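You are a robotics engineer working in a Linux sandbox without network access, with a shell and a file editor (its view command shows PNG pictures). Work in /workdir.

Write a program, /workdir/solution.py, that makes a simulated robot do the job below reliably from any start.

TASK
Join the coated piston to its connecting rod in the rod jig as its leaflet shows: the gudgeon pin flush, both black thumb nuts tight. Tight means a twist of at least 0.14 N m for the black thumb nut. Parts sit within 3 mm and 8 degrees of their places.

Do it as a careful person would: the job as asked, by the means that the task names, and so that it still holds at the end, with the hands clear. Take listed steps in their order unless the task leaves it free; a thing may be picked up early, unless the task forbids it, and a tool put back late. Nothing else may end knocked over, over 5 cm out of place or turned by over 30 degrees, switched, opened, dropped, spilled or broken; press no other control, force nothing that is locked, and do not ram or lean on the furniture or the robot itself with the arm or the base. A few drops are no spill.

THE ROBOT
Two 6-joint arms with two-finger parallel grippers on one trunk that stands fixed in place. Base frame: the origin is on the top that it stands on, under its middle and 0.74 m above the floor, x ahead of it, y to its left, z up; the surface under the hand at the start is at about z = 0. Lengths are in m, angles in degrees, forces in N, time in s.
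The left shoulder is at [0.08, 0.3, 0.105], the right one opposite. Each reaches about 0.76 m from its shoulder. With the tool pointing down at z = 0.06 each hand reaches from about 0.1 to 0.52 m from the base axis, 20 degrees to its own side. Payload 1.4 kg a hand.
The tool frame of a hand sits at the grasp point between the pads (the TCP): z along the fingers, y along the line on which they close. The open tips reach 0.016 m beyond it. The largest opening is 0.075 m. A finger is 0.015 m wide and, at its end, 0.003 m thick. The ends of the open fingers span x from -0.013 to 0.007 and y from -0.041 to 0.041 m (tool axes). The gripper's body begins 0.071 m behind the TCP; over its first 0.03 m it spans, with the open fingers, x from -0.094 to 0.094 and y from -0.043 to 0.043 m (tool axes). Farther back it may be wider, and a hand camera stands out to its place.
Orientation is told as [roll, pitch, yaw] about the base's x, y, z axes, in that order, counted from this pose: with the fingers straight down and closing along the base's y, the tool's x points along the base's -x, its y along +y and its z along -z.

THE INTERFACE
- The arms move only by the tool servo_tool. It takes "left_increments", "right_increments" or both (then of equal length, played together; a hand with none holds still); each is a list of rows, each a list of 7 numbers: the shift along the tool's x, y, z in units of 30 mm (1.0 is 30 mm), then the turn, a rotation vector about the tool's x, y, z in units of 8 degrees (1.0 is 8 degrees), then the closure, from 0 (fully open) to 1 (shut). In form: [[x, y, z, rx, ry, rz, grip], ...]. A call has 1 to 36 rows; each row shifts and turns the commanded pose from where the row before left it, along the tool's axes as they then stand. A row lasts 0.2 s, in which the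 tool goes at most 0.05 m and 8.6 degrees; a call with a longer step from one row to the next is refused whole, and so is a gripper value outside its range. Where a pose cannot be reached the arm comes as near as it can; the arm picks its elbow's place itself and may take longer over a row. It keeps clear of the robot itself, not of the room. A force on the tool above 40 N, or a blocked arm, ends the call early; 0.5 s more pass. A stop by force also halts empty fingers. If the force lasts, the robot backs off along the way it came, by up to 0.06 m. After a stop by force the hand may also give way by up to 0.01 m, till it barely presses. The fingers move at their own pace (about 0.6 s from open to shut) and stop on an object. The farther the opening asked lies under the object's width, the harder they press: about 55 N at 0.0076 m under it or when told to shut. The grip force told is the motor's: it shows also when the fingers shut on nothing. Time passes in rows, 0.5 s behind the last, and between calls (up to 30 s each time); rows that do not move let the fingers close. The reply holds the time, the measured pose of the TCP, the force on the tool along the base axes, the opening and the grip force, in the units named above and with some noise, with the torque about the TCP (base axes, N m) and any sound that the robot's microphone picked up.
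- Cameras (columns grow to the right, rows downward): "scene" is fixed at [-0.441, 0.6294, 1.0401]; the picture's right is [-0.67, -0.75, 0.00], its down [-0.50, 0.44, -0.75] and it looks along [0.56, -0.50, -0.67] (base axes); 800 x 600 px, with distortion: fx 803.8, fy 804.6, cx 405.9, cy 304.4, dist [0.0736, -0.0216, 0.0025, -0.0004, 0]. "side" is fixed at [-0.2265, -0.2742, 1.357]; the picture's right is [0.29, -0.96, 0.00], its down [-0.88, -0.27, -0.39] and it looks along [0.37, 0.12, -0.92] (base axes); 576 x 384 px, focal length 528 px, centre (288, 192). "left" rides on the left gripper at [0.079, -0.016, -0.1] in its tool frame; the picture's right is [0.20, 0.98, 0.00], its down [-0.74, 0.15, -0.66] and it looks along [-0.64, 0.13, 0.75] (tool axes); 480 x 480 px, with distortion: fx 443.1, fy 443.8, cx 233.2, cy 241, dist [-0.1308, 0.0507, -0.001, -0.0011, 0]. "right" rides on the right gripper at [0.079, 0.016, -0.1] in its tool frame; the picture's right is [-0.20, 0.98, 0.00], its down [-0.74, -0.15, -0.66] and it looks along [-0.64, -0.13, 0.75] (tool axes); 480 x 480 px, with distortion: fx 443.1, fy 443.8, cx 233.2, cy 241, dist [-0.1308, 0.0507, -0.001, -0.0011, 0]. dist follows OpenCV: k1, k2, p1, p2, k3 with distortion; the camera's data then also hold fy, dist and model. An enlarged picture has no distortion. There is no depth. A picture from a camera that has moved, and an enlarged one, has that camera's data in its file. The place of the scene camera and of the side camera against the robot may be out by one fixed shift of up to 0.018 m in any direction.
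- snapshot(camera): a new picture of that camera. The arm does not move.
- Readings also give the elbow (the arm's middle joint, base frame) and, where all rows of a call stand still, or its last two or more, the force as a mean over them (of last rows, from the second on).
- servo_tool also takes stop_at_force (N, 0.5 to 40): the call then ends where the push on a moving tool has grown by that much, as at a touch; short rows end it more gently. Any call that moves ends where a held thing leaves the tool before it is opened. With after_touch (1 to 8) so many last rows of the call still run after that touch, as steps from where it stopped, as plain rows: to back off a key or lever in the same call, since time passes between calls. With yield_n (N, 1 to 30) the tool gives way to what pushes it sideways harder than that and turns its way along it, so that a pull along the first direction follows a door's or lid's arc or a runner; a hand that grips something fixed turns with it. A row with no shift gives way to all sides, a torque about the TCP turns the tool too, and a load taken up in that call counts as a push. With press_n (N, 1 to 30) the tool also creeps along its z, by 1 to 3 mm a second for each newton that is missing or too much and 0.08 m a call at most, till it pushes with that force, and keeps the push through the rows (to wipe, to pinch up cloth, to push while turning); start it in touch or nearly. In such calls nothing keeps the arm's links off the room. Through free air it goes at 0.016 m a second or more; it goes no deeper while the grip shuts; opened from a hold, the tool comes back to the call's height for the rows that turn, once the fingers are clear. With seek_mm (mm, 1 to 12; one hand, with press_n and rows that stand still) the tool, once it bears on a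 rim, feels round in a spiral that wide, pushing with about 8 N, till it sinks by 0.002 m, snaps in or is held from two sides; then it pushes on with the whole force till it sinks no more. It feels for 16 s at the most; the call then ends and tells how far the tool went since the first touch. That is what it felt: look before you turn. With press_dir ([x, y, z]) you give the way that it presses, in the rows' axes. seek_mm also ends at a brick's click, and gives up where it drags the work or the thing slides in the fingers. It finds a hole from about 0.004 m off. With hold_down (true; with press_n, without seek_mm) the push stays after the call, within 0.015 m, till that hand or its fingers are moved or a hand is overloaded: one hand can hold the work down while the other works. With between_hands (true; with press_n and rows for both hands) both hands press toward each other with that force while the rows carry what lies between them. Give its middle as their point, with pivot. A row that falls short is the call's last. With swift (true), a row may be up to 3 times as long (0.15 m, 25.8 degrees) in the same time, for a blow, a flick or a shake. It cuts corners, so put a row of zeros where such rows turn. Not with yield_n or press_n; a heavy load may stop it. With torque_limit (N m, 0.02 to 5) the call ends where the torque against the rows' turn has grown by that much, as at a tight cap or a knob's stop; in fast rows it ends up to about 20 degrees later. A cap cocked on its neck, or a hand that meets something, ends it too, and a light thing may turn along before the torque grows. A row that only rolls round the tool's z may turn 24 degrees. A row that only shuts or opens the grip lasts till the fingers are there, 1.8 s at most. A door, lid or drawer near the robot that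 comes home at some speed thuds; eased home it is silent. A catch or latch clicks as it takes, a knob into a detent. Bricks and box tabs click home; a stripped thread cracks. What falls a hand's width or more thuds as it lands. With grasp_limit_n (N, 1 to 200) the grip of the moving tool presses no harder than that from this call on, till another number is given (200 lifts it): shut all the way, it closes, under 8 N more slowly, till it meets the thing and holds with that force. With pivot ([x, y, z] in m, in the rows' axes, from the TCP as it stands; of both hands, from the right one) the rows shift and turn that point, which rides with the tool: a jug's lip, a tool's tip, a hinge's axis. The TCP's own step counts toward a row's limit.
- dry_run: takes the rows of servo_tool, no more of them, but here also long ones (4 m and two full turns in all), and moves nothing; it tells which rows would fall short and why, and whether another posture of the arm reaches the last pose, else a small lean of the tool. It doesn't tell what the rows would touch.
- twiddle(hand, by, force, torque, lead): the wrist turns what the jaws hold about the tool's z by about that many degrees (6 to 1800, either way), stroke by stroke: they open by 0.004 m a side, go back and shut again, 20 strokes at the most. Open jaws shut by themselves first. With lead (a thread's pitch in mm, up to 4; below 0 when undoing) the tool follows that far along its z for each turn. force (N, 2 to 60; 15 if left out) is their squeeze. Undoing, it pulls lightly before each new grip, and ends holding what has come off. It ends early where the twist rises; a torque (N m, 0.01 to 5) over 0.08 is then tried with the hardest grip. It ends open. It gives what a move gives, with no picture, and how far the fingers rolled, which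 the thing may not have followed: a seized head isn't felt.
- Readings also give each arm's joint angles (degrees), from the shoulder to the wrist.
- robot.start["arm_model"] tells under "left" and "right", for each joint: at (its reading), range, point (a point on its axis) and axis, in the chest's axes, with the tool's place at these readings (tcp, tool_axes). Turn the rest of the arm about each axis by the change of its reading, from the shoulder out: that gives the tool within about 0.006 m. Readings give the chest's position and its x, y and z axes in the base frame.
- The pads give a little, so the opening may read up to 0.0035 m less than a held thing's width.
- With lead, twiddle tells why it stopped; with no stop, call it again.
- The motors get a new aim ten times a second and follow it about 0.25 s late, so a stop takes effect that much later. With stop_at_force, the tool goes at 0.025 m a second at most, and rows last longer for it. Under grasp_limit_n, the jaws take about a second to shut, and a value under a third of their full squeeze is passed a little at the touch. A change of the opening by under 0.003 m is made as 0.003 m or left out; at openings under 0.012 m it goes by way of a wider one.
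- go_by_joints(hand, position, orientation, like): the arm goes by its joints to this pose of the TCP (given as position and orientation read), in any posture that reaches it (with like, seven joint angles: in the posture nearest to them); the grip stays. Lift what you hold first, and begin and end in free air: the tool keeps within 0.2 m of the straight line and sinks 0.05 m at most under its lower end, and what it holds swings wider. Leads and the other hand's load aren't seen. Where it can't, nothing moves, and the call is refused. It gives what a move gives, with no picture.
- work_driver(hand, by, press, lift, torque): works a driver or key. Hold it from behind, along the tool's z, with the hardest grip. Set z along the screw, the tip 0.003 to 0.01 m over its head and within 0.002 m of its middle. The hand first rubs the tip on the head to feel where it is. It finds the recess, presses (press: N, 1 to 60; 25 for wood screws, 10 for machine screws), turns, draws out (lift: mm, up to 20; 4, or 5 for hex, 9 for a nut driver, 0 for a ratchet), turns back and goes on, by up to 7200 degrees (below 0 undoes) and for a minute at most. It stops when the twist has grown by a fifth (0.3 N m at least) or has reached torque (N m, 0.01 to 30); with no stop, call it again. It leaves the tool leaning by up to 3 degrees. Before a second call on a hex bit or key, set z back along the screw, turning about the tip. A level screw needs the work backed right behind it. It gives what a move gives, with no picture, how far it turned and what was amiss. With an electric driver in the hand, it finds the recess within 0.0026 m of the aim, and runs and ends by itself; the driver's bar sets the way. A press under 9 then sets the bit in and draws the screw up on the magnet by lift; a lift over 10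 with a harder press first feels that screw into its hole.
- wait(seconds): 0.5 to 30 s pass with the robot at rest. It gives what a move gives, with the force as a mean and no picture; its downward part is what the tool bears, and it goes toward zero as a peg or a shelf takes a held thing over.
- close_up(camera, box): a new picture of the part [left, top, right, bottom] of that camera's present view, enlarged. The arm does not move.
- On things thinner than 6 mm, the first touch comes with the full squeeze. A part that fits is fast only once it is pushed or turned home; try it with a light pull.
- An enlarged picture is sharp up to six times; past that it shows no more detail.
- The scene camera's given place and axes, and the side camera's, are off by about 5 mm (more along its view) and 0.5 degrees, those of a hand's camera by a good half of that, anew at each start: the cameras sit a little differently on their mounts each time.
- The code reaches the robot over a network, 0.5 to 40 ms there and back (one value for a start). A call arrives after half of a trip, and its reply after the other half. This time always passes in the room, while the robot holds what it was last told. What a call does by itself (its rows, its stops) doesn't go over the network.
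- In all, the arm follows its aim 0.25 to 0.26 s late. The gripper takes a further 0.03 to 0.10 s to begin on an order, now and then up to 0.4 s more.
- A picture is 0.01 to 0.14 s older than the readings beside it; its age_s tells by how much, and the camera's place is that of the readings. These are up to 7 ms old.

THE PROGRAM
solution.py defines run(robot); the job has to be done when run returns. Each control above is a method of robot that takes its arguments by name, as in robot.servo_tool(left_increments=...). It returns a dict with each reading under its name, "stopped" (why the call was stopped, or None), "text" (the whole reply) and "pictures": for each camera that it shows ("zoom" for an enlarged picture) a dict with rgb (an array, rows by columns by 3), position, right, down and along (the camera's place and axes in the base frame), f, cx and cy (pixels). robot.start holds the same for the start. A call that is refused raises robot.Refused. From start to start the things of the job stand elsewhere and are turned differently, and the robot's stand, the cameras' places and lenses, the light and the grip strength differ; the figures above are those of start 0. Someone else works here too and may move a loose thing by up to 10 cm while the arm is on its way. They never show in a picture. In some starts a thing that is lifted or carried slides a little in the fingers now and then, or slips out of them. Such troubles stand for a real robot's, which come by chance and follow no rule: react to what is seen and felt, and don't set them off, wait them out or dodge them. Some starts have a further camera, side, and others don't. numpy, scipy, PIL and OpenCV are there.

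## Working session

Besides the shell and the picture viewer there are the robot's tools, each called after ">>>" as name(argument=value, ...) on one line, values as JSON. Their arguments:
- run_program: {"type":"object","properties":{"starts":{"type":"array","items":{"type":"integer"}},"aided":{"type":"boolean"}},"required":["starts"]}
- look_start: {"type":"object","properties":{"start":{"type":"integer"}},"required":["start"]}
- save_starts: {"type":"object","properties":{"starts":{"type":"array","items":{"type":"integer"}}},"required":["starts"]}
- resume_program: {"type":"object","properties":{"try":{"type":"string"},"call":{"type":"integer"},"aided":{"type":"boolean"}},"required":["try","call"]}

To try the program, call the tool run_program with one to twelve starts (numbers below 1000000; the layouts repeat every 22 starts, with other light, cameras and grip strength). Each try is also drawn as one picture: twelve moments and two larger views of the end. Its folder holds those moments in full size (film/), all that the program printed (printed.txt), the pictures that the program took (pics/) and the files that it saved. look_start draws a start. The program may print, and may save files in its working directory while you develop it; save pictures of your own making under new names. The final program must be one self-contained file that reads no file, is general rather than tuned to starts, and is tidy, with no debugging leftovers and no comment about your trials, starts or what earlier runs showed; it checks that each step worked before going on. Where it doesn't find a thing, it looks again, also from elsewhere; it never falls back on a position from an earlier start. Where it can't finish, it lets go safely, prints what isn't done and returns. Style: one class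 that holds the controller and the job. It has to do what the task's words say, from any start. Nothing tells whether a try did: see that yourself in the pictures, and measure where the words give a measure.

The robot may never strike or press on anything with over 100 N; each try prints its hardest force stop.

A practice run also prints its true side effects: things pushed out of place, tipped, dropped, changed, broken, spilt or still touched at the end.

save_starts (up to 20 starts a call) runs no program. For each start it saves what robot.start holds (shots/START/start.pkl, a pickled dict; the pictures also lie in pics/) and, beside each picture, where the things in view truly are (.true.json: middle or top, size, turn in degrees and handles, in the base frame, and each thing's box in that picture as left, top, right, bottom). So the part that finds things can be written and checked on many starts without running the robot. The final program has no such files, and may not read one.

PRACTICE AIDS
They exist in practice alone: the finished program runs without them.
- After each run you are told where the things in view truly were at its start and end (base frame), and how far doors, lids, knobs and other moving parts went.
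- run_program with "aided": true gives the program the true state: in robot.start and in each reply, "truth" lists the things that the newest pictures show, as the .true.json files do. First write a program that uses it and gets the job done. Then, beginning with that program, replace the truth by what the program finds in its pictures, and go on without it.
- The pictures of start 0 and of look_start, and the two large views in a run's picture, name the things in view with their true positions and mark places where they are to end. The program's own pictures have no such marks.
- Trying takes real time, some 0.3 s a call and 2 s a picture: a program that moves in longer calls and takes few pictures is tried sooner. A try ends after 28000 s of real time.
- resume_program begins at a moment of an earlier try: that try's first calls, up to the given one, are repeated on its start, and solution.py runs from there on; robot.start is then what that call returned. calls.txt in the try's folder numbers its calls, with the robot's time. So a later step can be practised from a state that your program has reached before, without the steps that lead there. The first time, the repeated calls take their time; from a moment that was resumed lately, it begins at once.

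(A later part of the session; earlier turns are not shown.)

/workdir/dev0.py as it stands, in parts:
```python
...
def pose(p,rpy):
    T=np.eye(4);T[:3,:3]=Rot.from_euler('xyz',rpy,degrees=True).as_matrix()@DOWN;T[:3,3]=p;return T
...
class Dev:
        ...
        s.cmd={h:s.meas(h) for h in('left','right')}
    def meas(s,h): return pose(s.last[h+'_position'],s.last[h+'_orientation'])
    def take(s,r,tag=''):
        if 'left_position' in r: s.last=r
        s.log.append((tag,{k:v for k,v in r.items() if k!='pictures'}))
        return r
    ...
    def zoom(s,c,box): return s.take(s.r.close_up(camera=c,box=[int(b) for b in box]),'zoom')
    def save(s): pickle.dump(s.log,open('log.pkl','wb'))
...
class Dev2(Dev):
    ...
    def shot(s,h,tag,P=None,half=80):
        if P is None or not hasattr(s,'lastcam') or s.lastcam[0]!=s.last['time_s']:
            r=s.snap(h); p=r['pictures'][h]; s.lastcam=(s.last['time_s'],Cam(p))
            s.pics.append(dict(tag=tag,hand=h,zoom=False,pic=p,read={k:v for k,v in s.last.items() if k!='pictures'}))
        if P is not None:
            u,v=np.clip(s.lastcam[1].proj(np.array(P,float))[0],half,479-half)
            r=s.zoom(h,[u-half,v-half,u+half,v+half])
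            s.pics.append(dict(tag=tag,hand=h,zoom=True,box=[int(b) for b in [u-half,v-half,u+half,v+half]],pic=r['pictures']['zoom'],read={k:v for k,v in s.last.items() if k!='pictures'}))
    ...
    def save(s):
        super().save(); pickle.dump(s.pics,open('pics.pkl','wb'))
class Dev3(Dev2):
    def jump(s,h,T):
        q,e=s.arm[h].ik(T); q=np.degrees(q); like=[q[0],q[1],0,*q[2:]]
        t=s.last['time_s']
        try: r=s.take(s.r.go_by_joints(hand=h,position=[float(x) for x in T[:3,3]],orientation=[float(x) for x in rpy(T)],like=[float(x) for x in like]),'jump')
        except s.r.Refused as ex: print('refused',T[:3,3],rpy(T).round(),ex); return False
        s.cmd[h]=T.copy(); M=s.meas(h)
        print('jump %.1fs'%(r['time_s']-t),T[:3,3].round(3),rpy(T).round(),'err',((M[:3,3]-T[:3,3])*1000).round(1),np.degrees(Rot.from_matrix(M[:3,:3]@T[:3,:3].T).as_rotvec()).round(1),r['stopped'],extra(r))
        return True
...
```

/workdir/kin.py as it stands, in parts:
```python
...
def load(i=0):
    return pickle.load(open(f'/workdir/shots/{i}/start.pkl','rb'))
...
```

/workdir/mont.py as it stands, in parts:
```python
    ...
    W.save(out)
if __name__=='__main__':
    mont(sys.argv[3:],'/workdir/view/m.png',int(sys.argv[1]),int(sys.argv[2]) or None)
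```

>>> run_program(starts=[0])

```text
start 0: the program ran to its end; ended at 85 s after 143 calls; force stops 0; side effects: none; picture: runs/006_start0/film.png
truly, at the start (base frame, m): 
truly, at the end (base frame, m): 
o way there; nothing moved
jump 0.7s [0.398 0.294 0.13 ] [-1.  1.  0.] err [-1.1  0.2 -1.2] [0. 0. 0.] None []
jump 1.1s [0.387 0.108 0.13 ] [ -0. -25. -30.] err [-7.6  0.3 -2.6] [0.7 2.4 0.2] None []
jump 0.9s [0.387 0.108 0.063] [ -0. -25. -30.] err [-9.8  0.6  3.1] [0.4 1.8 0.1] None []
jump 0.9s [0.387 0.108 0.13 ] [ -0. -25. -30.] err [ 6.2 -7.9 -4.1] [-1.3 -1.   0.1] None []
jump 1.2s [0.314 0.089 0.13 ] [   0.    0. -123.] err [-1.7 -1.  -0.8] [-1.5 -0.5  4.3] None []
jump 0.8s [0.314 0.089 0.06 ] [   0.    0. -123.] err [-6.4  4.1  3.4] [0.7 1.2 0.7] None []
jump 1.0s [0.314 0.089 0.13 ] [   0.    0. -123.] err [ 3.9 -5.9 -6.7] [-1.2 -0.4  0.5] None []
jump 1.1s [0.288 0.086 0.13 ] [  0.   0. -43.] err [-0.9  0.8  0.5] [-0.9 -0.2 -4.4] None []
jump 0.9s [0.288 0.086 0.06 ] [  0.   0. -43.] err [-7.2  2.2  5. ] [ 0.7  1.4 -1.1] None []
jump 1.0s [0.288 0.086 0.13 ] [  0.   0. -43.] err [ 4.2 -7.3 -7.2] [-1.  -0.5 -0.9] None []
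jump 1.1s [0.287 0.06  0.13 ] [ 0.  0. 37.] err [-3.  -0.9 -2.4] [ 0.2  1.  -4.7] None []
jump 0.9s [0.287 0.06  0.06 ] [ 0.  0. 37.] err [-7.6  1.5  5.4] [ 0.5  1.2 -0.9] None []
jump 1.0s [0.287 0.06  0.13 ] [ 0.  0. 37.] err [ 3.9 -6.7 -5.9] [-1.1 -0.7 -0.8] None []
jump 1.1s [0.274 0.099 0.13 ] [  0. -25. -43.] err [-5.   3.2 -1.6] [0.3 2.6 4.3] None []
jump 0.9s [0.274 0.099 0.047] [  0. -25. -43.] err [-7.3  8.  -0.1] [1.7 1.8 0.7] None []
jump 1.0s [0.274 0.099 0.13 ] [  0. -25. -43.] err [ 9.6 -6.3  1.4] [-2.  -2.1  0.7] None []
jump 1.2s [0.175 0.143 0.13 ] [   0.    0. -140.] err [ 0.6 -6.   0.3] [-1.6 -0.1  4.4] None []
jump 0.8s [0.175 0.143 0.1  ] [   0.    0. -140.] err [-2.7  3.4  1.6] [0.9 0.9 0.8] None []
jump 0.8s [0.175 0.143 0.13 ] [   0.    0. -140.] err [ 0.7 -3.6 -4.8] [-0.5  0.3  0.6] None []
jump 1.2s [0.15  0.147 0.13 ] [  0.   0. -60.] err [-1.9  4.4 -2. ] [ 0.5  0.8 -4.7] None []
jump 0.8s [0.15  0.147 0.1  ] [  0.   0. -60.] err [-3.6  1.4  4.6] [ 0.2  0.7 -1.3] None []
jump 0.9s [0.15  0.147 0.13 ] [  0.   0. -60.] err [ 0.  -4.1 -3.6] [-0.9  0.  -1.1] None []
jump 1.1s [0.141 0.123 0.13 ] [ 0.  0. 20.] err [ 0.  -2.5  1.7] [-0.8 -0.2 -4.7] None []
jump 0.8s [0.141 0.123 0.1  ] [ 0.  0. 20.] err [-4.6  2.   2.5] [ 0.8  1.  -0.9] None []
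jump 0.9s [0.141 0.123 0.13 ] [ 0.  0. 20.] err [-0.1 -3.6 -4.6] [-0.4  0.2 -0.8] None []
jump 1.2s [0.136 0.171 0.13 ] [  0. -25. -60.] err [-3.3  3.8  2.2] [0.  1.4 4.7] None []
refused [0.1358 0.1711 0.085 ] [  0. -25. -60.] it found no way there; nothing moved
```

```bash
cd /workdir; grep -v "^jump.*None \[\]" runs/006_start0/printed.txt | cut -c1-220 | head -20; python3 -c "
import pickle,numpy as np,cv2
from PIL import Image
P=pickle.load(open('runs/006_start0/pics.pkl','rb'))
Z=[(i,p) for i,p in enumerate(P) if p['zoom']]
print([(i,p['tag']) for i,p in Z])
ims=[cv2.putText(cv2.resize(p['pic']['rgb'],(360,360),interpolation=cv2.INTER_AREA),str(i),(3,18),0,0.6,(0,255,255),2) for i,p in Z]
while len(ims)%5: ims.append(ims[0]*0)
rows=[np.hstack(ims[j:j+5]) for j in range(0,len(ims),5)]
Image.fromarray(np.vstack(rows[:3])).save('view/a.png'); Image.fromarray(np.vstack(rows[3:])).save('view/b.png')
"
```

```text
refused [ 0.199  -0.2008  0.0469] [  0. -25.  36.] it found no way there; nothing moved
refused [ 0.1131 -0.1822  0.058 ] [  0.   0. -23.] it found no way there; nothing moved
refused [ 0.1206 -0.2068  0.058 ] [ 0.  0. 57.] it found no way there; nothing moved
refused [ 0.1461 -0.2036  0.058 ] [  0.   0. 137.] it found no way there; nothing moved
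refused [ 0.1101 -0.2229  0.13  ] [ -0. -25.  57.] it found no way there; nothing moved
refused [ 0.4499 -0.1785  0.13  ] [ 0.  0. 17.] it found no way there; nothing moved
refused [0.4355 0.1027 0.13  ] [   0.    0. -110.] it found no way there; nothing moved
refused [0.4112 0.0941 0.13  ] [  0.   0. -30.] it found no way there; nothing moved
refused [0.4155 0.0688 0.13  ] [ 0.  0. 50.] it found no way there; nothing moved
refused [0.1358 0.1711 0.085 ] [  0. -25. -60.] it found no way there; nothing moved
[(1, 'nut'), (3, 'nut'), (5, 'nut'), (7, 'shellA'), (9, 'shellA'), (11, 'shellA'), (13, 'shellA'), (15, 'spool'), (17, 'spool'), (19, 'spool'), (21, 'spool'), (23, 'shellB'), (25, 'shellB'), (27, 'shellB'), (29, 'cap'), (31, 'rod'), (33, 'cup'), (35, 'cup'), (37, 'cup'), (39, 'cup'), (41, 'piston'), (43, 'piston'), (45, 'piston')]
```

View /workdir/view/a.png

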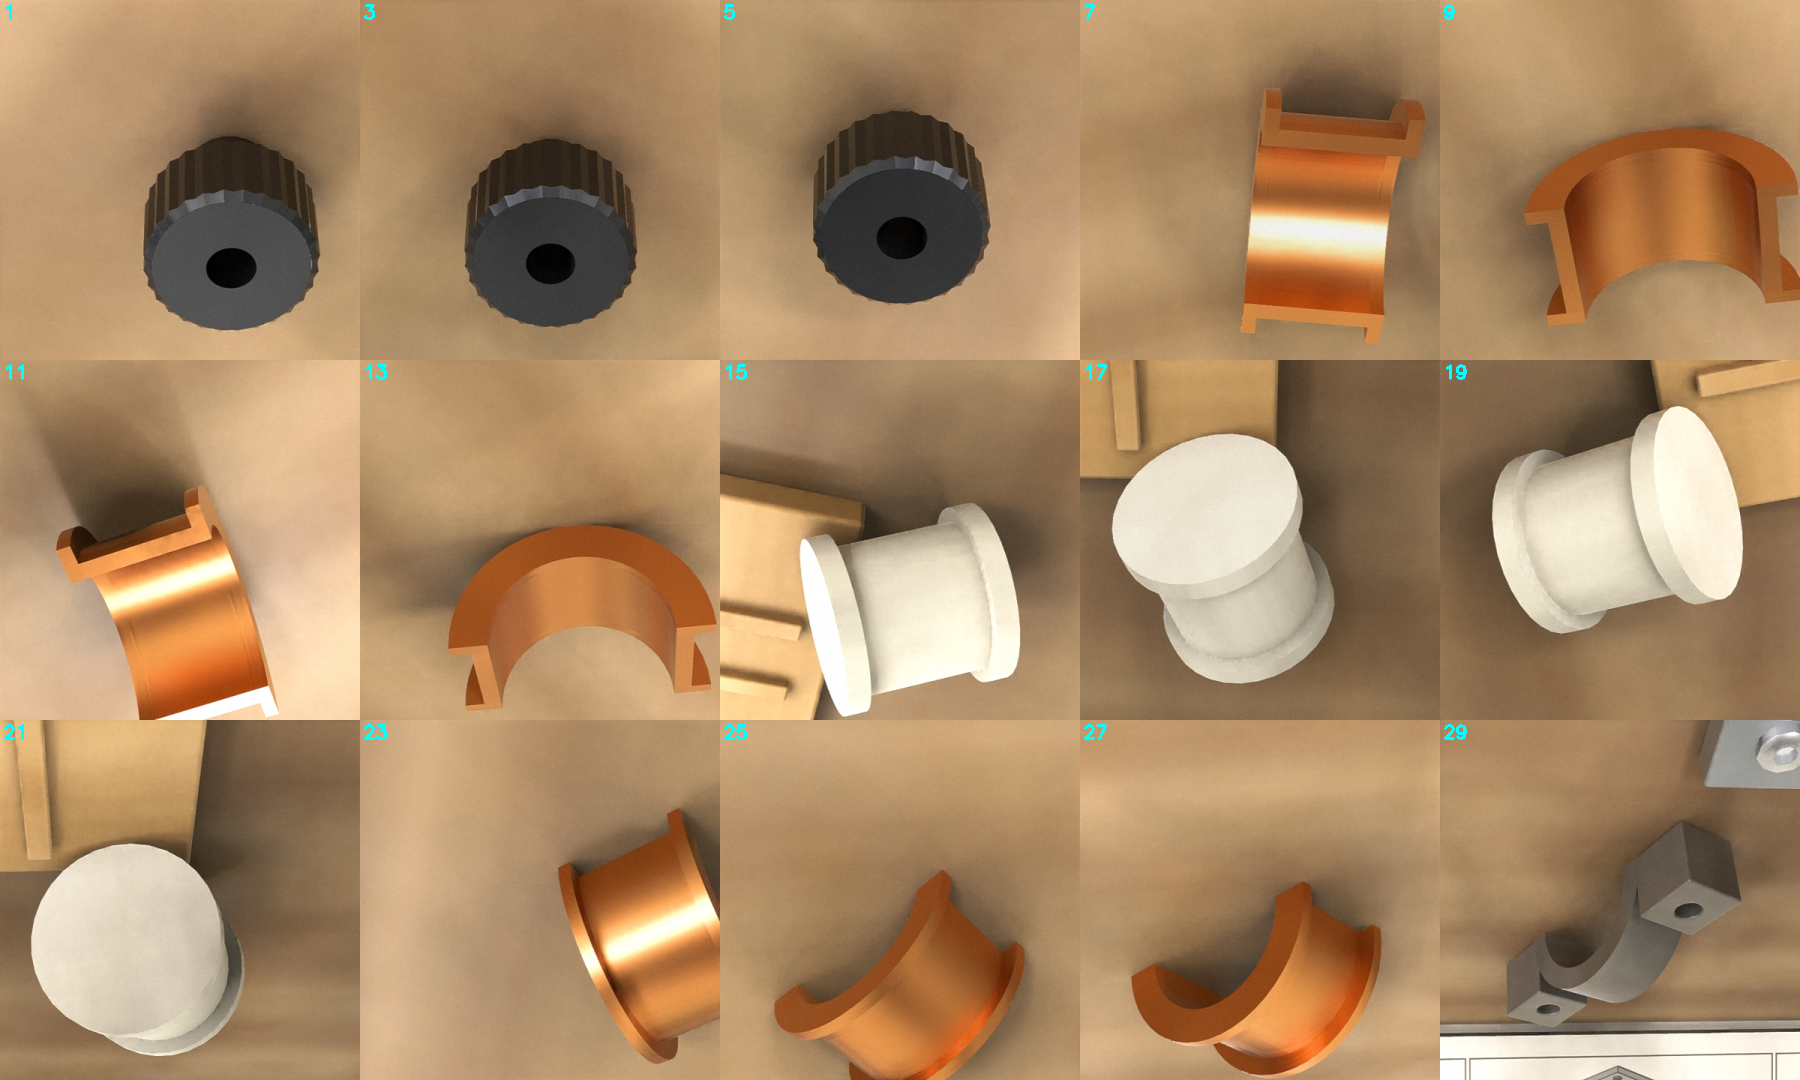

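View /workdir/view/b.png

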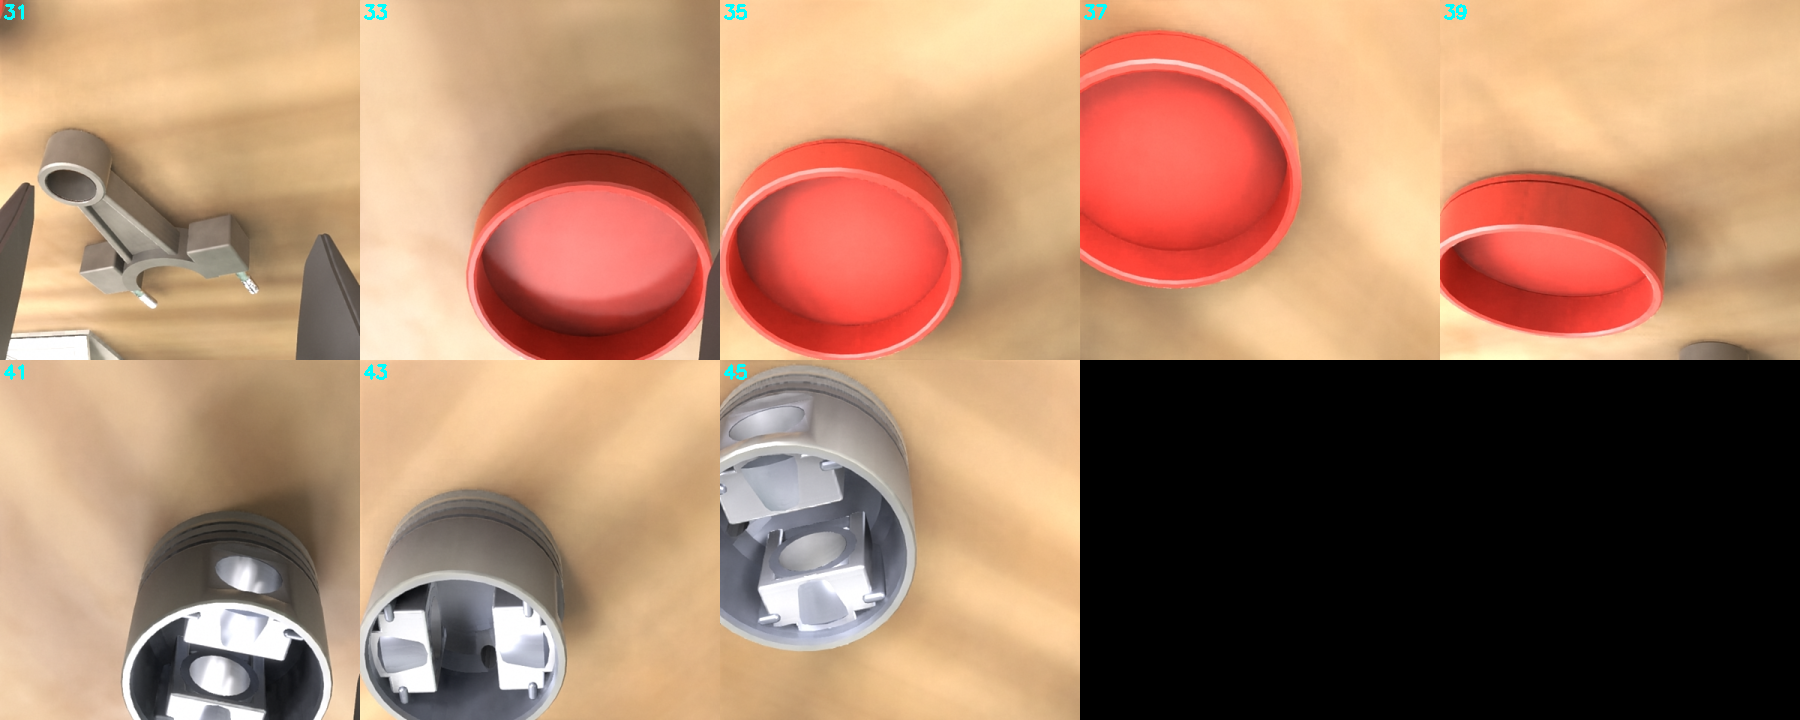

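```bash
cd /workdir
cat >> dev0.py <<'EOF'
class Dev4(Dev3):
    def rest(s,h,n=3): s.take(s.r.servo_tool(**{h+'_increments':[[0,0,0,0,0,0,s.grip[h]]]*n}))
    def goto(s,h,T,z=0.14):
        A=s.cmd[h].copy(); B=T.copy(); A[2,3]=max(z,A[2,3]); B[2,3]=max(z,B[2,3])
        for X in (A,B):
            for k in range(8):
                if s.ok(h,X): break
                X[2,3]-=0.01
            s.jump(h,X)
        ok=s.jump(h,T); s.rest(h); return ok
def aim(P,yaw,tilt,off):
    T=pose([0,0,0],[0,tilt,yaw]); T[:3,3]=np.array(P)-T[:3,:3]@np.array(off); return T
EOF
cat > solution.py <<'EOF'
exec(open('/workdir/dev0.py').read())
def run(robot):
    d=Dev4(robot)   # start 7
    J=np.array([0.283,-0.055,0.0]); h='right'
    for g in (0,0.35,0.7,1.0):
        d.grip[h]=g; d.rest(h,5); d.shot(h,'finger'); r=d.zoom(h,[100,140,380,420]); d.pics.append(dict(tag='finger',hand=h,zoom=True,pic=r['pictures']['zoom'],read=dict(d.last)))
    d.grip[h]=0; d.rest(h,4)
    for yaw,tilt,off in [(0,0,[-0.01,0,0.09]),(45,0,[-0.01,0,0.09]),(90,0,[-0.01,0,0.09]),(135,0,[-0.01,0,0.09]),(-40,0,[-0.01,0,0.09]),(90,-25,[-0.01,0,0.11]),(60,-35,[-0.01,0,0.11])]:
        T=aim(J+[0,0,0.05],yaw,tilt,off)
        if d.goto(h,T,0.14):
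            d.shot(h,'jig',J+[0,0,0.01],90); d.shot(h,'jig',J+[0.04,0,0.09],70); d.shot(h,'jig',J+[-0.04,0,0.09],70)
    for name,P,half,views in [('cap',[0.411,0.025,0.008],100,[(0,0),(50,0),(100,0),(50,-25)]),('pin',[0.336,-0.247,0.008],80,[(-60,0),(10,0),(80,0),(0,-25)])]:
        for yaw,tilt in views:
            if d.goto(h,aim(P,yaw,tilt,[-0.02,0,0.06]),0.14): d.shot(h,name,P,half)
    d.goto(h,pose([0.3,-0.3,0.13],[0,0,0])); h='left'
    for name,P,half,views in [('rod',[0.345,0.186,0.008],140,[(-110,0),(-70,0),(-20,0),(30,0),(70,0),(-20,-30),(-90,-30)]),('piston',[0.10,0.075,0.03],100,[(-150,0),(-90,0),(-30,0),(-90,-25)])]:
        for yaw,tilt in views:
            if d.goto(h,aim(P,yaw,tilt,[-0.02,0,0.07]),0.14): d.shot(h,name,P,half)
    # the right hand seen by the left
    d.goto('left',pose([0.3,0.07,0.2],[0,-45,-90]),0.14)
    d.grip['right']=0.6; d.rest('right',4)
    for yaw in (0,45,90,130):
        T=pose([0.3,-0.1,0.15],[0,0,yaw])
        if d.goto('right',T,0.15): d.shot('left','hand',[0.3,-0.1,0.19],130)
    d.save()
EOF
```

```text
(no output)
```

>>> run_program(starts=[7])

```text
start 7: the program ran to its end; ended at 129 s after 208 calls; force stops 0; side effects: none; picture: runs/007_start7/film.png
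truly, at the start (base frame, m): 
truly, at the end (base frame, m): 
90.] err [-7.7  2.1  3.1] [0.9 1.9 0.2] None []
jump 0.9s [0.345 0.238 0.14 ] [  0. -30. -90.] err [ 8.1  1.1 -5.3] [ 0.7 -1.1  0.1] None []
jump 1.6s [0.117 0.085 0.14 ] [   0.    0. -150.] err [-3.5 -5.7 -1.2] [-0.3  1.6 -0.8] None []
jump 0.9s [0.117 0.085 0.1  ] [   0.    0. -150.] err [-2.5  3.5  0.9] [ 1.5  0.8 -0.4] None []
jump 0.8s [0.117 0.085 0.14 ] [   0.    0. -150.] err [-1.5 -5.1 -6.7] [-0.3  0.7 -0.5] None []
jump 1.1s [0.1   0.095 0.14 ] [  0.   0. -90.] err [-0.4  3.6 -1.6] [ 0.1  0.8 -4.4] None []
jump 0.8s [0.1   0.095 0.1  ] [  0.   0. -90.] err [-3.1  3.1  4.9] [ 0.5  0.8 -1. ] None []
jump 0.9s [0.1   0.095 0.14 ] [  0.   0. -90.] err [-1.4 -4.3 -3.9] [-1.1  0.6 -0.9] None []
jump 1.0s [0.083 0.085 0.14 ] [  0.   0. -30.] err [ 0.  -2.7 -0.3] [-0.5  0.5 -4.4] None []
jump 0.8s [0.083 0.085 0.1  ] [  0.   0. -30.] err [-3.3  3.2  2.9] [ 1.1  1.  -0.9] None []
jump 0.9s [0.083 0.085 0.14 ] [  0.   0. -30.] err [-0.5 -4.7 -5.6] [-0.5  0.5 -0.6] None []
jump 1.0s [0.1   0.123 0.14 ] [  0. -25. -90.] err [-2.4  6.   1.3] [1.7 1.  4.1] None []
refused [0.1    0.1227 0.085 ] [  0. -25. -90.] it found no way there; nothing moved
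jump 0.7s [0.1   0.123 0.14 ] [  0. -25. -90.] err [0.5 0.9 2.3] [ 0.5 -0.5  0.6] None []
jump 1.2s [0.3  0.07 0.2 ] [ -0. -45. -90.] err [-0.5  7.2 -5.7] [2.1 0.5 2.7] None []
jump 0.7s [0.3  0.07 0.2 ] [ -0. -45. -90.] err [-1.8  4.2 -3.7] [0.9 0.2 1. ] None []
jump 0.8s [ 0.3  -0.3   0.15] [0. 0. 0.] err [ 1.1 -0.4 -1.7] [-0.3 -0.9 -0.3] None []
jump 1.1s [ 0.3  -0.1   0.15] [0. 0. 0.] err [-0.4  0.4  0. ] [ 0.9 -0.7  2.8] None []
jump 0.7s [ 0.3  -0.1   0.15] [0. 0. 0.] err [-2.4  0.1  0.4] [ 0.5 -0.1  1. ] None []
jump 0.8s [ 0.3  -0.1   0.15] [0. 0. 0.] err [-2.3  0.2  0.5] [ 0.6 -0.2  0.9] None []
jump 0.9s [ 0.3  -0.1   0.15] [ 0.  0. 45.] err [-3.5  0.4  0.7] [ 0.6 -0.2 -4.1] None []
jump 0.7s [ 0.3  -0.1   0.15] [ 0.  0. 45.] err [-2.  -1.   0.7] [ 0.6 -0.3 -1. ] None []
jump 0.7s [ 0.3  -0.1   0.15] [ 0.  0. 45.] err [-1.9 -0.9  0.7] [ 0.6 -0.3 -0.9] None []
jump 0.9s [ 0.3  -0.1   0.15] [ 0.  0. 90.] err [-2.1  0.7 -3.9] [-0.7  1.  -4.2] None []
jump 0.8s [ 0.3  -0.1   0.15] [ 0.  0. 90.] err [ 0.5  0.7 -3.6] [-0.7  1.  -0.9] None []
jump 0.7s [ 0.3  -0.1   0.15] [ 0.  0. 90.] err [ 0.5  0.6 -3.6] [-0.7  1.  -0.8] None []
jump 0.9s [ 0.3  -0.1   0.15] [  0.   0. 130.] err [-1.6 -2.9 -1.3] [-0.5  0.9 -4.2] None []
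jump 0.8s [ 0.3  -0.1   0.15] [  0.   0. 130.] err [ 0.8 -0.5 -1.5] [-0.4  0.7 -1. ] None []
```

```bash
cd /workdir; cat > showp.py <<'EOF'
import pickle,numpy as np,cv2,sys
from PIL import Image
def grid(ims,cols,size,out='/workdir/view/m.png',labels=None):
    ims=[cv2.resize(np.ascontiguousarray(i),(size,int(size*i.shape[0]/i.shape[1])),interpolation=cv2.INTER_AREA) for i in ims]
    H=max(i.shape[0] for i in ims); ims=[np.pad(i,((0,H-i.shape[0]),(0,0),(0,0))) for i in ims]
    if labels: ims=[cv2.putText(i,str(l),(3,16),0,0.5,(0,255,255),1,cv2.LINE_AA) for i,l in zip(ims,labels)]
    while len(ims)%cols: ims.append(ims[0]*0)
    Image.fromarray(np.vstack([np.hstack(ims[j:j+cols]) for j in range(0,len(ims),cols)])).save(out)
if __name__=='__main__':
    P=pickle.load(open(f'/workdir/runs/{sys.argv[1]}/pics.pkl','rb'))
    if len(sys.argv)==2: print([(i,p['tag'][:4],'Z' if p['zoom'] else '') for i,p in enumerate(P)])
    else:
        ids=[int(a) for a in sys.argv[4:]]; grid([P[i]['pic']['rgb'] for i in ids],int(sys.argv[2]),int(sys.argv[3]),labels=ids)
EOF
python3 showp.py 007_start7 | tr -d "' "
```

```text
[(0,fing,),(1,fing,Z),(2,fing,),(3,fing,Z),(4,fing,),(5,fing,Z),(6,fing,),(7,fing,Z),(8,jig,),(9,jig,Z),(10,jig,Z),(11,jig,Z),(12,jig,),(13,jig,Z),(14,jig,Z),(15,jig,Z),(16,jig,),(17,jig,Z),(18,jig,Z),(19,jig,Z),(20,jig,),(21,jig,Z),(22,jig,Z),(23,jig,Z),(24,jig,),(25,jig,Z),(26,jig,Z),(27,jig,Z),(28,jig,),(29,jig,Z),(30,jig,Z),(31,jig,Z),(32,jig,),(33,jig,Z),(34,jig,Z),(35,jig,Z),(36,cap,),(37,cap,Z),(38,pin,),(39,pin,Z),(40,pin,),(41,pin,Z),(42,pin,),(43,pin,Z),(44,pin,),(45,pin,Z),(46,rod,),(47,rod,Z),(48,rod,),(49,rod,Z),(50,rod,),(51,rod,Z),(52,rod,),(53,rod,Z),(54,rod,),(55,rod,Z),(56,rod,),(57,rod,Z),(58,rod,),(59,rod,Z),(60,pist,),(61,pist,Z),(62,pist,),(63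,pist,Z),(64,pist,),(65,pist,Z),(66,hand,),(67,hand,Z),(68,hand,),(69,hand,Z),(70,hand,),(71,hand,Z),(72,hand,),(73,hand,Z)]
```

```bash
cd /workdir; python3 showp.py 007_start7 4 400 0 2 4 6 67 69 71 73 10 18 19 31
```

```text
(no output)
```

View /workdir/view/m.png

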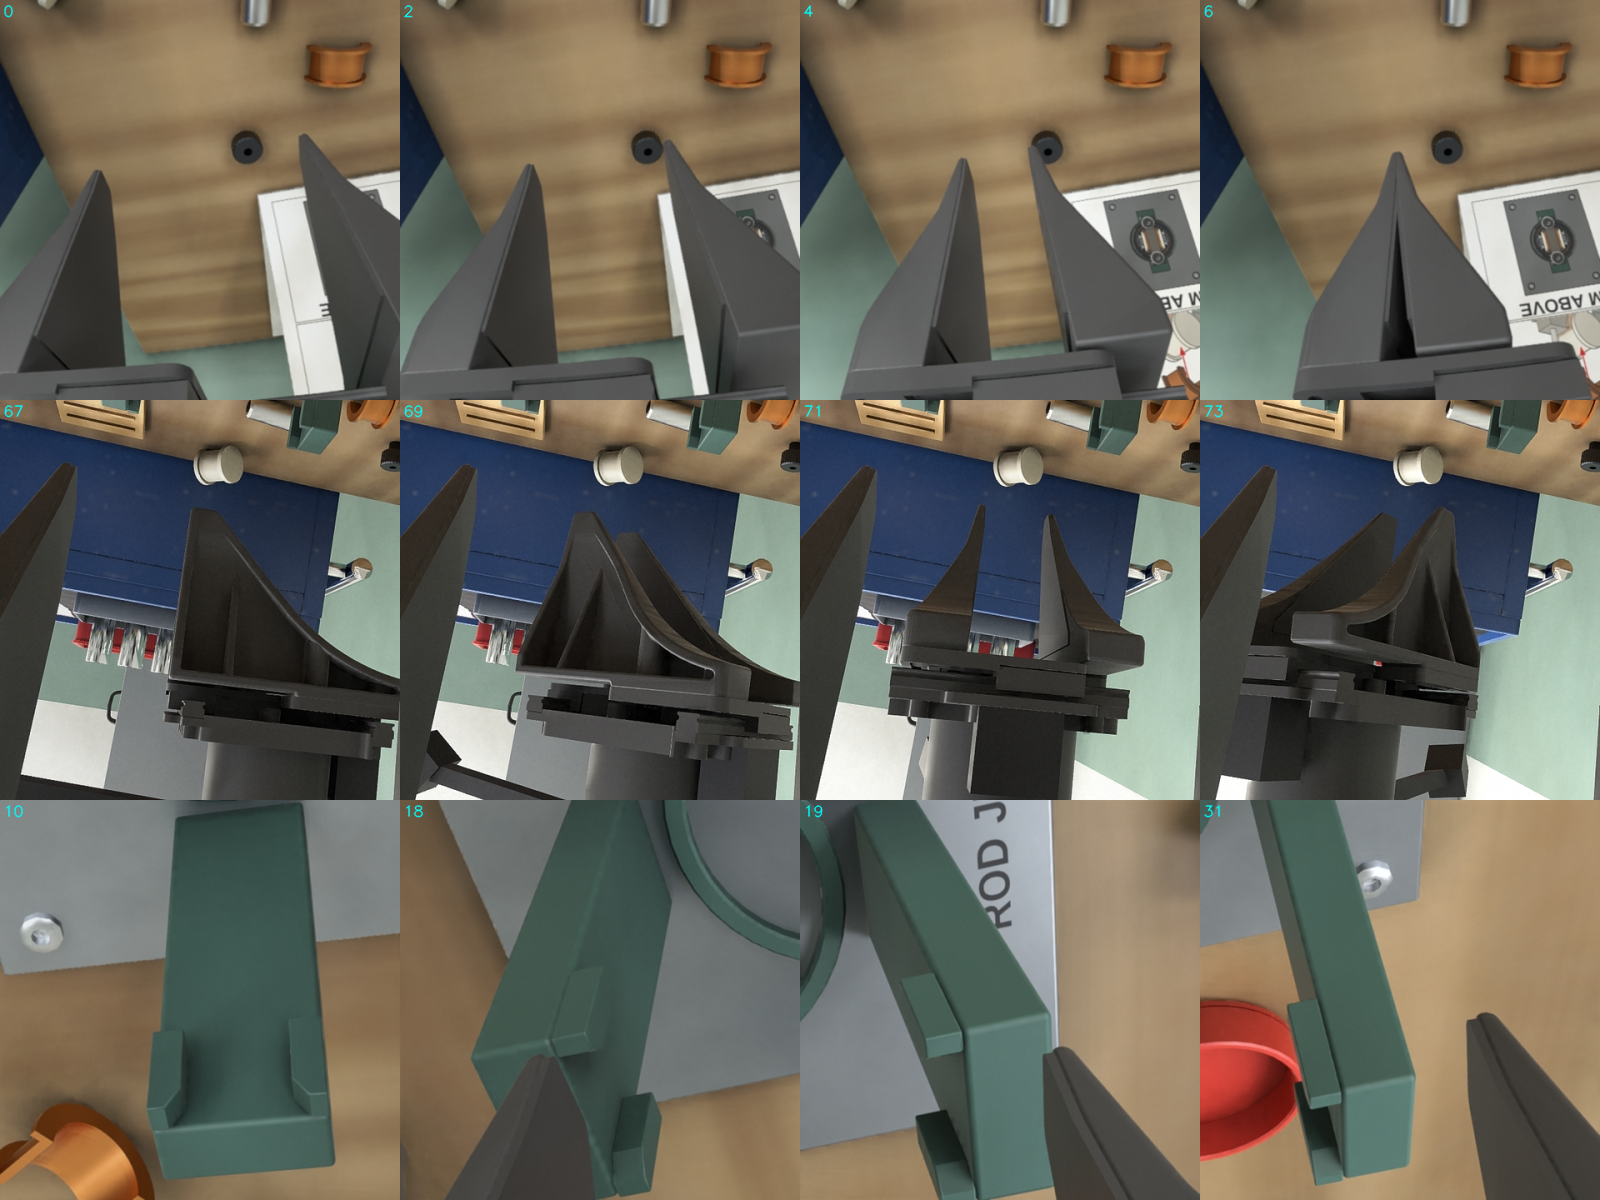

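```bash
mkdir -p /workdir/src; cd /workdir; cat > src/a_geom.py <<'EOF'
from itertools import product
from types import SimpleNamespace as Record

import cv2
import numpy as np
from scipy.spatial import ConvexHull, cKDTree
from scipy.spatial.transform import Rotation

MM = 1e-3
DEG = np.pi / 180
EX, EY, EZ = np.eye(3)
DOWN = np.diag([-1.0, 1.0, -1.0])


# ---------------------------------------------------------------- poses

def rotation(vector):
    return cv2.Rodrigues(np.asarray(vector, float))[0]


def rotation_vector(matrix):
    return Rotation.from_matrix(matrix[:3, :3]).as_rotvec()


def frame(position=(0, 0, 0), axes=None):
    pose = np.eye(4)
    pose[:3, 3] = position
    if axes is not None:
        pose[:3, :3] = axes
    return pose


def turned(axis, degrees):
    return frame(axes=rotation(np.asarray(axis) * degrees * DEG))


def inverse(pose):
    return frame(-pose[:3, :3].T @ pose[:3, 3], pose[:3, :3].T)


def carry(pose, points):
    return np.asarray(points) @ pose[:3, :3].T + pose[:3, 3]


def twist_pose(twist):
    return frame(twist[:3], rotation(twist[3:]))


def pose_twist(pose):
    return np.r_[pose[:3, 3], rotation_vector(pose)]


def unit(vectors):
    return vectors / (np.linalg.norm(vectors, axis=-1, keepdims=True) + 1e-15)


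def angle_between(a, b):
    return np.degrees(np.arccos(np.clip(unit(a) @ unit(b), -1, 1)))


# ---------------------------------------------------------------- meshes (dimensions in mm)

def triangulate(polygon):
    """Cuts a simple polygon into triangles, ear by ear."""
    def area(a, b, c):
        return (b[0] - a[0]) * (c[1] - a[1]) - (b[1] - a[1]) * (c[0] - a[0])

    left, triangles = list(range(len(polygon))), []
    sign = np.sign(sum(area(polygon[0], polygon[i - 1], polygon[i]) for i in left))
    while len(left) > 2:
        for i in range(len(left)):
            corner = [left[i - 2], left[i - 1], left[i]]
            a, b, c = (polygon[k] for k in corner)
            others = (polygon[k] for k in left if k not in corner)
            if sign * area(a, b, c) > 1e-9 and not any(
                    min(sign * area(a, b, p), sign * area(b, c, p), sign * area(c, a, p)) > -1e-9 for p in others):
                break
        triangles.append(corner)
        left.remove(corner[1])
    return triangles


def sweep(sections, outline=None):
    """A solid through a row of cross-sections: capped if their outline is given, else a ring."""
    m, n = sections.shape[:2]
    faces = []
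    for i, j in product(range(m if outline is None else m - 1), range(n)):
        a, b, c, d = i * n + j, i * n + (j + 1) % n, (i + 1) % m * n + (j + 1) % n, (i + 1) % m * n + j
        faces += [[a, b, c], [a, c, d]]
    if outline is not None:
        for a, b, c in triangulate(outline):
            faces += [[c, b, a], [k + (m - 1) * n for k in (a, b, c)]]
    return sections.reshape(-1, 3) * MM, np.array(faces)


def prism(outline, start, end, axis='y'):
    """Draws an outline along an axis; the outline is given in the two other coordinates."""
    sections = [np.insert(np.array(outline, float), 'xyz'.index(axis), at, axis=1) for at in (start, end)]
    return sweep(np.array(sections), outline)


def block(x0, x1, y0, y1, z0, z1):
    return prism([(x0, z0), (x1, z0), (x1, z1), (x0, z1)], y0, y1)


def lathe(profile, axis='z', at=(0, 0, 0), arc=None, sides=32):
    """Turns a (radius, length) profile about an axis, all round or over an arc in degrees."""
    radius, length = np.array(profile, float).T
    angles = np.linspace(*arc, sides // 2 + 1) if arc else np.arange(sides) * 360 / sides
    sections = [np.insert(np.outer(radius, [np.cos(a), np.sin(a)]), 'xyz'.index(axis), length, axis=1)
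                for a in angles * DEG]
    return sweep(np.array(sections) + at, profile if arc else None)


def tube(inner, outer, start, end, **where):
    return lathe([(inner, start), (outer, start), (outer, end), (inner, end)], **where)


def hull(points):
    points = np.array(points, float) * MM
    faces = ConvexHull(points).simplices
    a, b, c = points[faces].transpose(1, 0, 2)
    inward = np.sum(np.cross(b - a, c - a) * (a - points.mean(0)), axis=1) < 0
    faces[inward] = faces[inward, ::-1]
    return points, faces


def mesh(*solids):
    """Joins solids and lists the edges that can show in a picture: creases and possible outlines."""
    points, faces = np.zeros((0, 3)), np.zeros((0, 3), int)
    for solid_points, solid_faces in solids:
        if np.linalg.det(solid_points[solid_faces]).sum() < 0:
            solid_faces = solid_faces[:, ::-1]
        points, faces = np.r_[points, solid_points], np.r_[faces, solid_faces + len(points)]
    a, b, c = points[faces].transpose(1, 0, 2)
    normals = np.cross(b - a, c - a)
    areas = np.linalg.norm(normals, axis=1) / 2
    faces, normals, areas = faces[areas > 1e-12], unit(normals[areas > 1e-12]), areas[areas > 1e-12]
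    ends = np.sort(np.stack([faces, np.roll(faces, -1, axis=1)], axis=2).reshape(-1, 2), axis=1)
    order = np.lexsort(ends.T)
    shared = np.flatnonzero((ends[order[1:]] == ends[order[:-1]]).all(1))
    edges, sides = ends[order[shared]], np.c_[order[shared], order[shared + 1]] // 3
    bend = np.sum(normals[sides[:, 0]] * normals[sides[:, 1]], axis=1)
    keep = bend < np.cos(1 * DEG)
    low, high = points.min(0), points.max(0)
    return Record(points=points, faces=faces, normals=normals, areas=areas, edges=edges[keep], sides=sides[keep],
                  crease=bend[keep] < np.cos(32 * DEG), middle=(low + high) / 2,
                  radius=np.linalg.norm(points - (low + high) / 2, axis=1).max())


def surface_points(shape, spacing):
    """Points spread over a mesh, about a spacing apart, with its corners."""
    rng = np.random.default_rng(0)
    count = int(6 * shape.areas.sum() / spacing ** 2)
    chosen = shape.faces[rng.choice(len(shape.faces), count, p=shape.areas / shape.areas.sum())]
    points = np.r_[shape.points, np.einsum('ij,ijk->ik', rng.dirichlet([1, 1, 1], count), shape.points[chosen])]
    return points[np.unique(np.round(points / spacing), axis=0, return_index=True)[1]]
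EOF
cat > src/c_vision.py <<'EOF'


# ---------------------------------------------------------------- pictures

def make_view(picture):
    """A picture as a pinhole view: its colours, their log for edges, its lens and its camera's pose."""
    rgb = np.ascontiguousarray(picture['rgb'])
    focal = np.array([picture['f'], picture.get('fy', picture['f'])], float)
    centre = np.array([picture['cx'], picture['cy']], float) - 0.5
    if picture.get('dist') is not None:
        lens = np.array([[focal[0], 0, centre[0]], [0, focal[1], centre[1]], [0, 0, 1]])
        maps = cv2.initUndistortRectifyMap(lens, np.array(picture['dist'], float), None, lens, rgb.shape[1::-1],
                                           cv2.CV_32FC1)
        rgb = cv2.remap(rgb, *maps, cv2.INTER_CUBIC, borderMode=cv2.BORDER_REPLICATE)
    axes = Rotation.from_matrix(np.array([picture['right'], picture['down'], picture['along']], float).T)
    tones = cv2.GaussianBlur(np.log(rgb.astype(np.float32) + 25), (0, 0), 0.8)
    return Record(rgb=rgb, tones=tones, focal=focal, centre=centre, size=np.array(rgb.shape[1::-1]),
                  pose=frame(picture['position'], axes.as_matrix()), screens=[], responses={})


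def pixels(view, camera_points):
    return camera_points[..., :2] / np.maximum(camera_points[..., 2:], 1e-3) * view.focal + view.centre


def project(view, points):
    return pixels(view, carry(inverse(view.pose), points))


def ray_at_height(view, pixel, height):
    ray = view.pose[:3, :3] @ np.r_[(np.asarray(pixel) - view.centre) / view.focal, 1]
    return view.pose[:3, 3] + ray * (height - view.pose[2, 3]) / ray[2]


def front_triangles(view, bodies):
    """The triangles of (mesh, pose) bodies that face the camera, in its axes."""
    found = [np.zeros((0, 3, 3))]
    for shape, pose in bodies:
        local = inverse(view.pose) @ pose
        corners = carry(local, shape.points)[shape.faces]
        facing = np.sum(shape.normals @ local[:3, :3].T * corners[:, 0], axis=1) < 0
        found.append(corners[facing & (corners[:, :, 2].max(1) > 0.01)])
    return np.concatenate(found)


def hidden(view, camera_points, triangles, margin=0.5 * MM):
    """Tells for each point whether a triangle lies on its line of sight, more than a margin before it."""
    if not len(camera_points):
        return np.zeros(0, bool)
    spots, corners = pixels(view, camera_points), pixels(view, triangles)
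    triangles = triangles[(corners.max(1) >= spots.min(0)).all(1) & (corners.min(1) <= spots.max(0)).all(1)]
    triangles = triangles[np.abs(np.linalg.det(triangles)) > 1e-14]
    shrunk = camera_points - margin * unit(camera_points)
    a, b, c = (np.linalg.inv(triangles).transpose(2, 0, 1).astype(np.float32) @ shrunk.T.astype(np.float32))
    return ((a >= 0) & (b >= 0) & (c >= 0) & (a + b + c > 1)).any(0)


def edge_samples(view, shape, pose, spacing, triangles):
    """Points on the visible creases and outlines of a mesh (its own axes), with the edges' directions."""
    local = inverse(view.pose) @ pose
    points = carry(local, shape.points)
    facing = np.sum(shape.normals @ local[:3, :3].T * points[shape.faces[:, 0]], axis=1) < 0
    one, other = facing[shape.sides].T
    edges = shape.edges[((one != other) | (shape.crease & one)) & (points[shape.edges, 2].min(1) > 0.02)]
    ends = pixels(view, points[edges])
    reach = np.cumsum(np.r_[0, np.linalg.norm(ends[:, 1] - ends[:, 0], axis=1)])
    marks = np.arange(spacing / 2, reach[-1], spacing)
    index = np.searchsorted(reach, marks) - 1
    share = ((marks - reach[index]) / (reach[index + 1] - reach[index]))[:, None]
    edges = edges[index]
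    samples = shape.points[edges[:, 0]] * (1 - share) + shape.points[edges[:, 1]] * share
    seen = carry(local, samples)
    spots = pixels(view, seen)
    keep = ((spots > 3) & (spots < view.size - 4)).all(1)
    keep[keep] = ~hidden(view, seen[keep], triangles)
    edges = edges[keep]
    return Record(points=samples[keep], along=unit(shape.points[edges[:, 1]] - shape.points[edges[:, 0]]),
                  edges=edges, share=share[keep])


def visible_edges(view, bodies, screens, spacing):
    """Edge points and directions of some bodies in the room's axes; screens only hide them."""
    triangles = front_triangles(view, list(bodies) + list(screens) + view.screens)
    points, along = [], []
    for shape, pose in bodies:
        samples = edge_samples(view, shape, pose, spacing, triangles)
        points.append(carry(pose, samples.points))
        along.append(samples.along @ pose[:3, :3].T)
    return np.concatenate(points), np.concatenate(along)


def edge_pixels(view, points, along):
    spots = project(view, points)
    tangents = unit(project(view, points + 1e-4 * along) - spots)
    return spots, tangents[:, ::-1] * [1, -1]


def edge_strength(across, along):
    """From 0 to 1: how clearly the tones change across a line and not along it."""
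    power = np.maximum(across - 2 * along, 0)
    return power / (power + EDGE_CONTRAST ** 2)


def nearby_edges(view, spots, normals, reach):
    """Scans across each model edge; gives the offsets of the picture's edges there and their strengths."""
    steps = np.arange(-reach - 2, reach + 3, dtype=float)
    tangents = normals[:, ::-1] * [-1, 1]
    lines = []
    for side in (-1.5, 0, 1.5):
        where = (spots + side * tangents)[:, None] + steps[:, None] * normals[:, None]
        lines.append(cv2.remap(view.tones, where.astype(np.float32), None, cv2.INTER_LINEAR,
                               borderMode=cv2.BORDER_REPLICATE))
    mean = sum(lines) / 3
    across = np.sum((mean[:, 2:] - mean[:, :-2]) ** 2, axis=2) / 4
    along = np.sum((lines[2] - lines[0])[:, 1:-1] ** 2, axis=2) / 9
    slope = np.sqrt(across)
    before, here, after = slope[:, :-2], slope[:, 1:-1], slope[:, 2:]
    peak = (here >= before) & (here > after)
    offsets = steps[2:-2] + 0.5 * (after - before) / np.maximum(2 * here - before - after, 1e-6) * peak
    return offsets, edge_strength(across, along)[:, 1:-1] * peak * (here / (here + 3 * EDGE_CONTRAST) + 1) / 2


def match_edges(offsets, strengths, moved, width):
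    """Picks for each model edge the best edge of the picture near where it now lies."""
    closeness = strengths / (1 + ((offsets - moved[:, None]) / width) ** 2) ** 2
    best = np.argmax(closeness, axis=1)
    rows = np.arange(len(best))
    return offsets[rows, best] - moved, closeness[rows, best]


def edge_jacobian(view, pivot, points, normals):
    """How far edge points move across their edges, in pixels, for a twist in the pivot's axes."""
    seen = carry(inverse(view.pose), points)
    scaled = normals * view.focal / seen[:, 2:]
    pull = np.c_[scaled, -np.sum(scaled * seen[:, :2], axis=1) / seen[:, 2]] @ view.pose[:3, :3].T @ pivot[:3, :3]
    return np.c_[pull, np.cross(carry(inverse(pivot), points), pull)]


EDGE_CONTRAST = 0.025
EOF
cat > dv.py <<'EOF'
import pickle,glob,sys,time
for _f in sorted(glob.glob('/workdir/src/[a-c]_*.py')): exec(compile(open(_f).read(),_f,'exec'))
np.set_printoptions(precision=3,suppress=True,linewidth=180)
from showp import grid
def pics(run): return pickle.load(open(glob.glob(f'/workdir/runs/{run:03d}_*/pics.pkl')[0],'rb'))
def overlay(view,bodies,screens=(),scale=2,col=(0,255,0),img=None,spacing=5):
    if img is None: img=cv2.resize(view.rgb,None,fx=scale,fy=scale,interpolation=cv2.INTER_CUBIC)
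    P,A=visible_edges(view,bodies,screens,spacing)
    for u,v in (project(view,P)+0.5)*scale-0.5: cv2.circle(img,(int(u*16),int(v*16)),14,col,-1,cv2.LINE_AA,4)
    return img
def read_pose(r,h): return frame(r[h+'_position'],Rotation.from_euler('xyz',r[h+'_orientation'],degrees=True).as_matrix()@DOWN)
def ticks(img,step=40):
    img=img.copy()
    for k in range(0,img.shape[0],step):
        for j in range(0,img.shape[1],step): cv2.circle(img,(j,k),1,(0,255,255),-1)
    return img
EOF
python3 showp.py 007_start7 4 480 8 16 28 32 47 51 55 57
```

```text
(no output)
```

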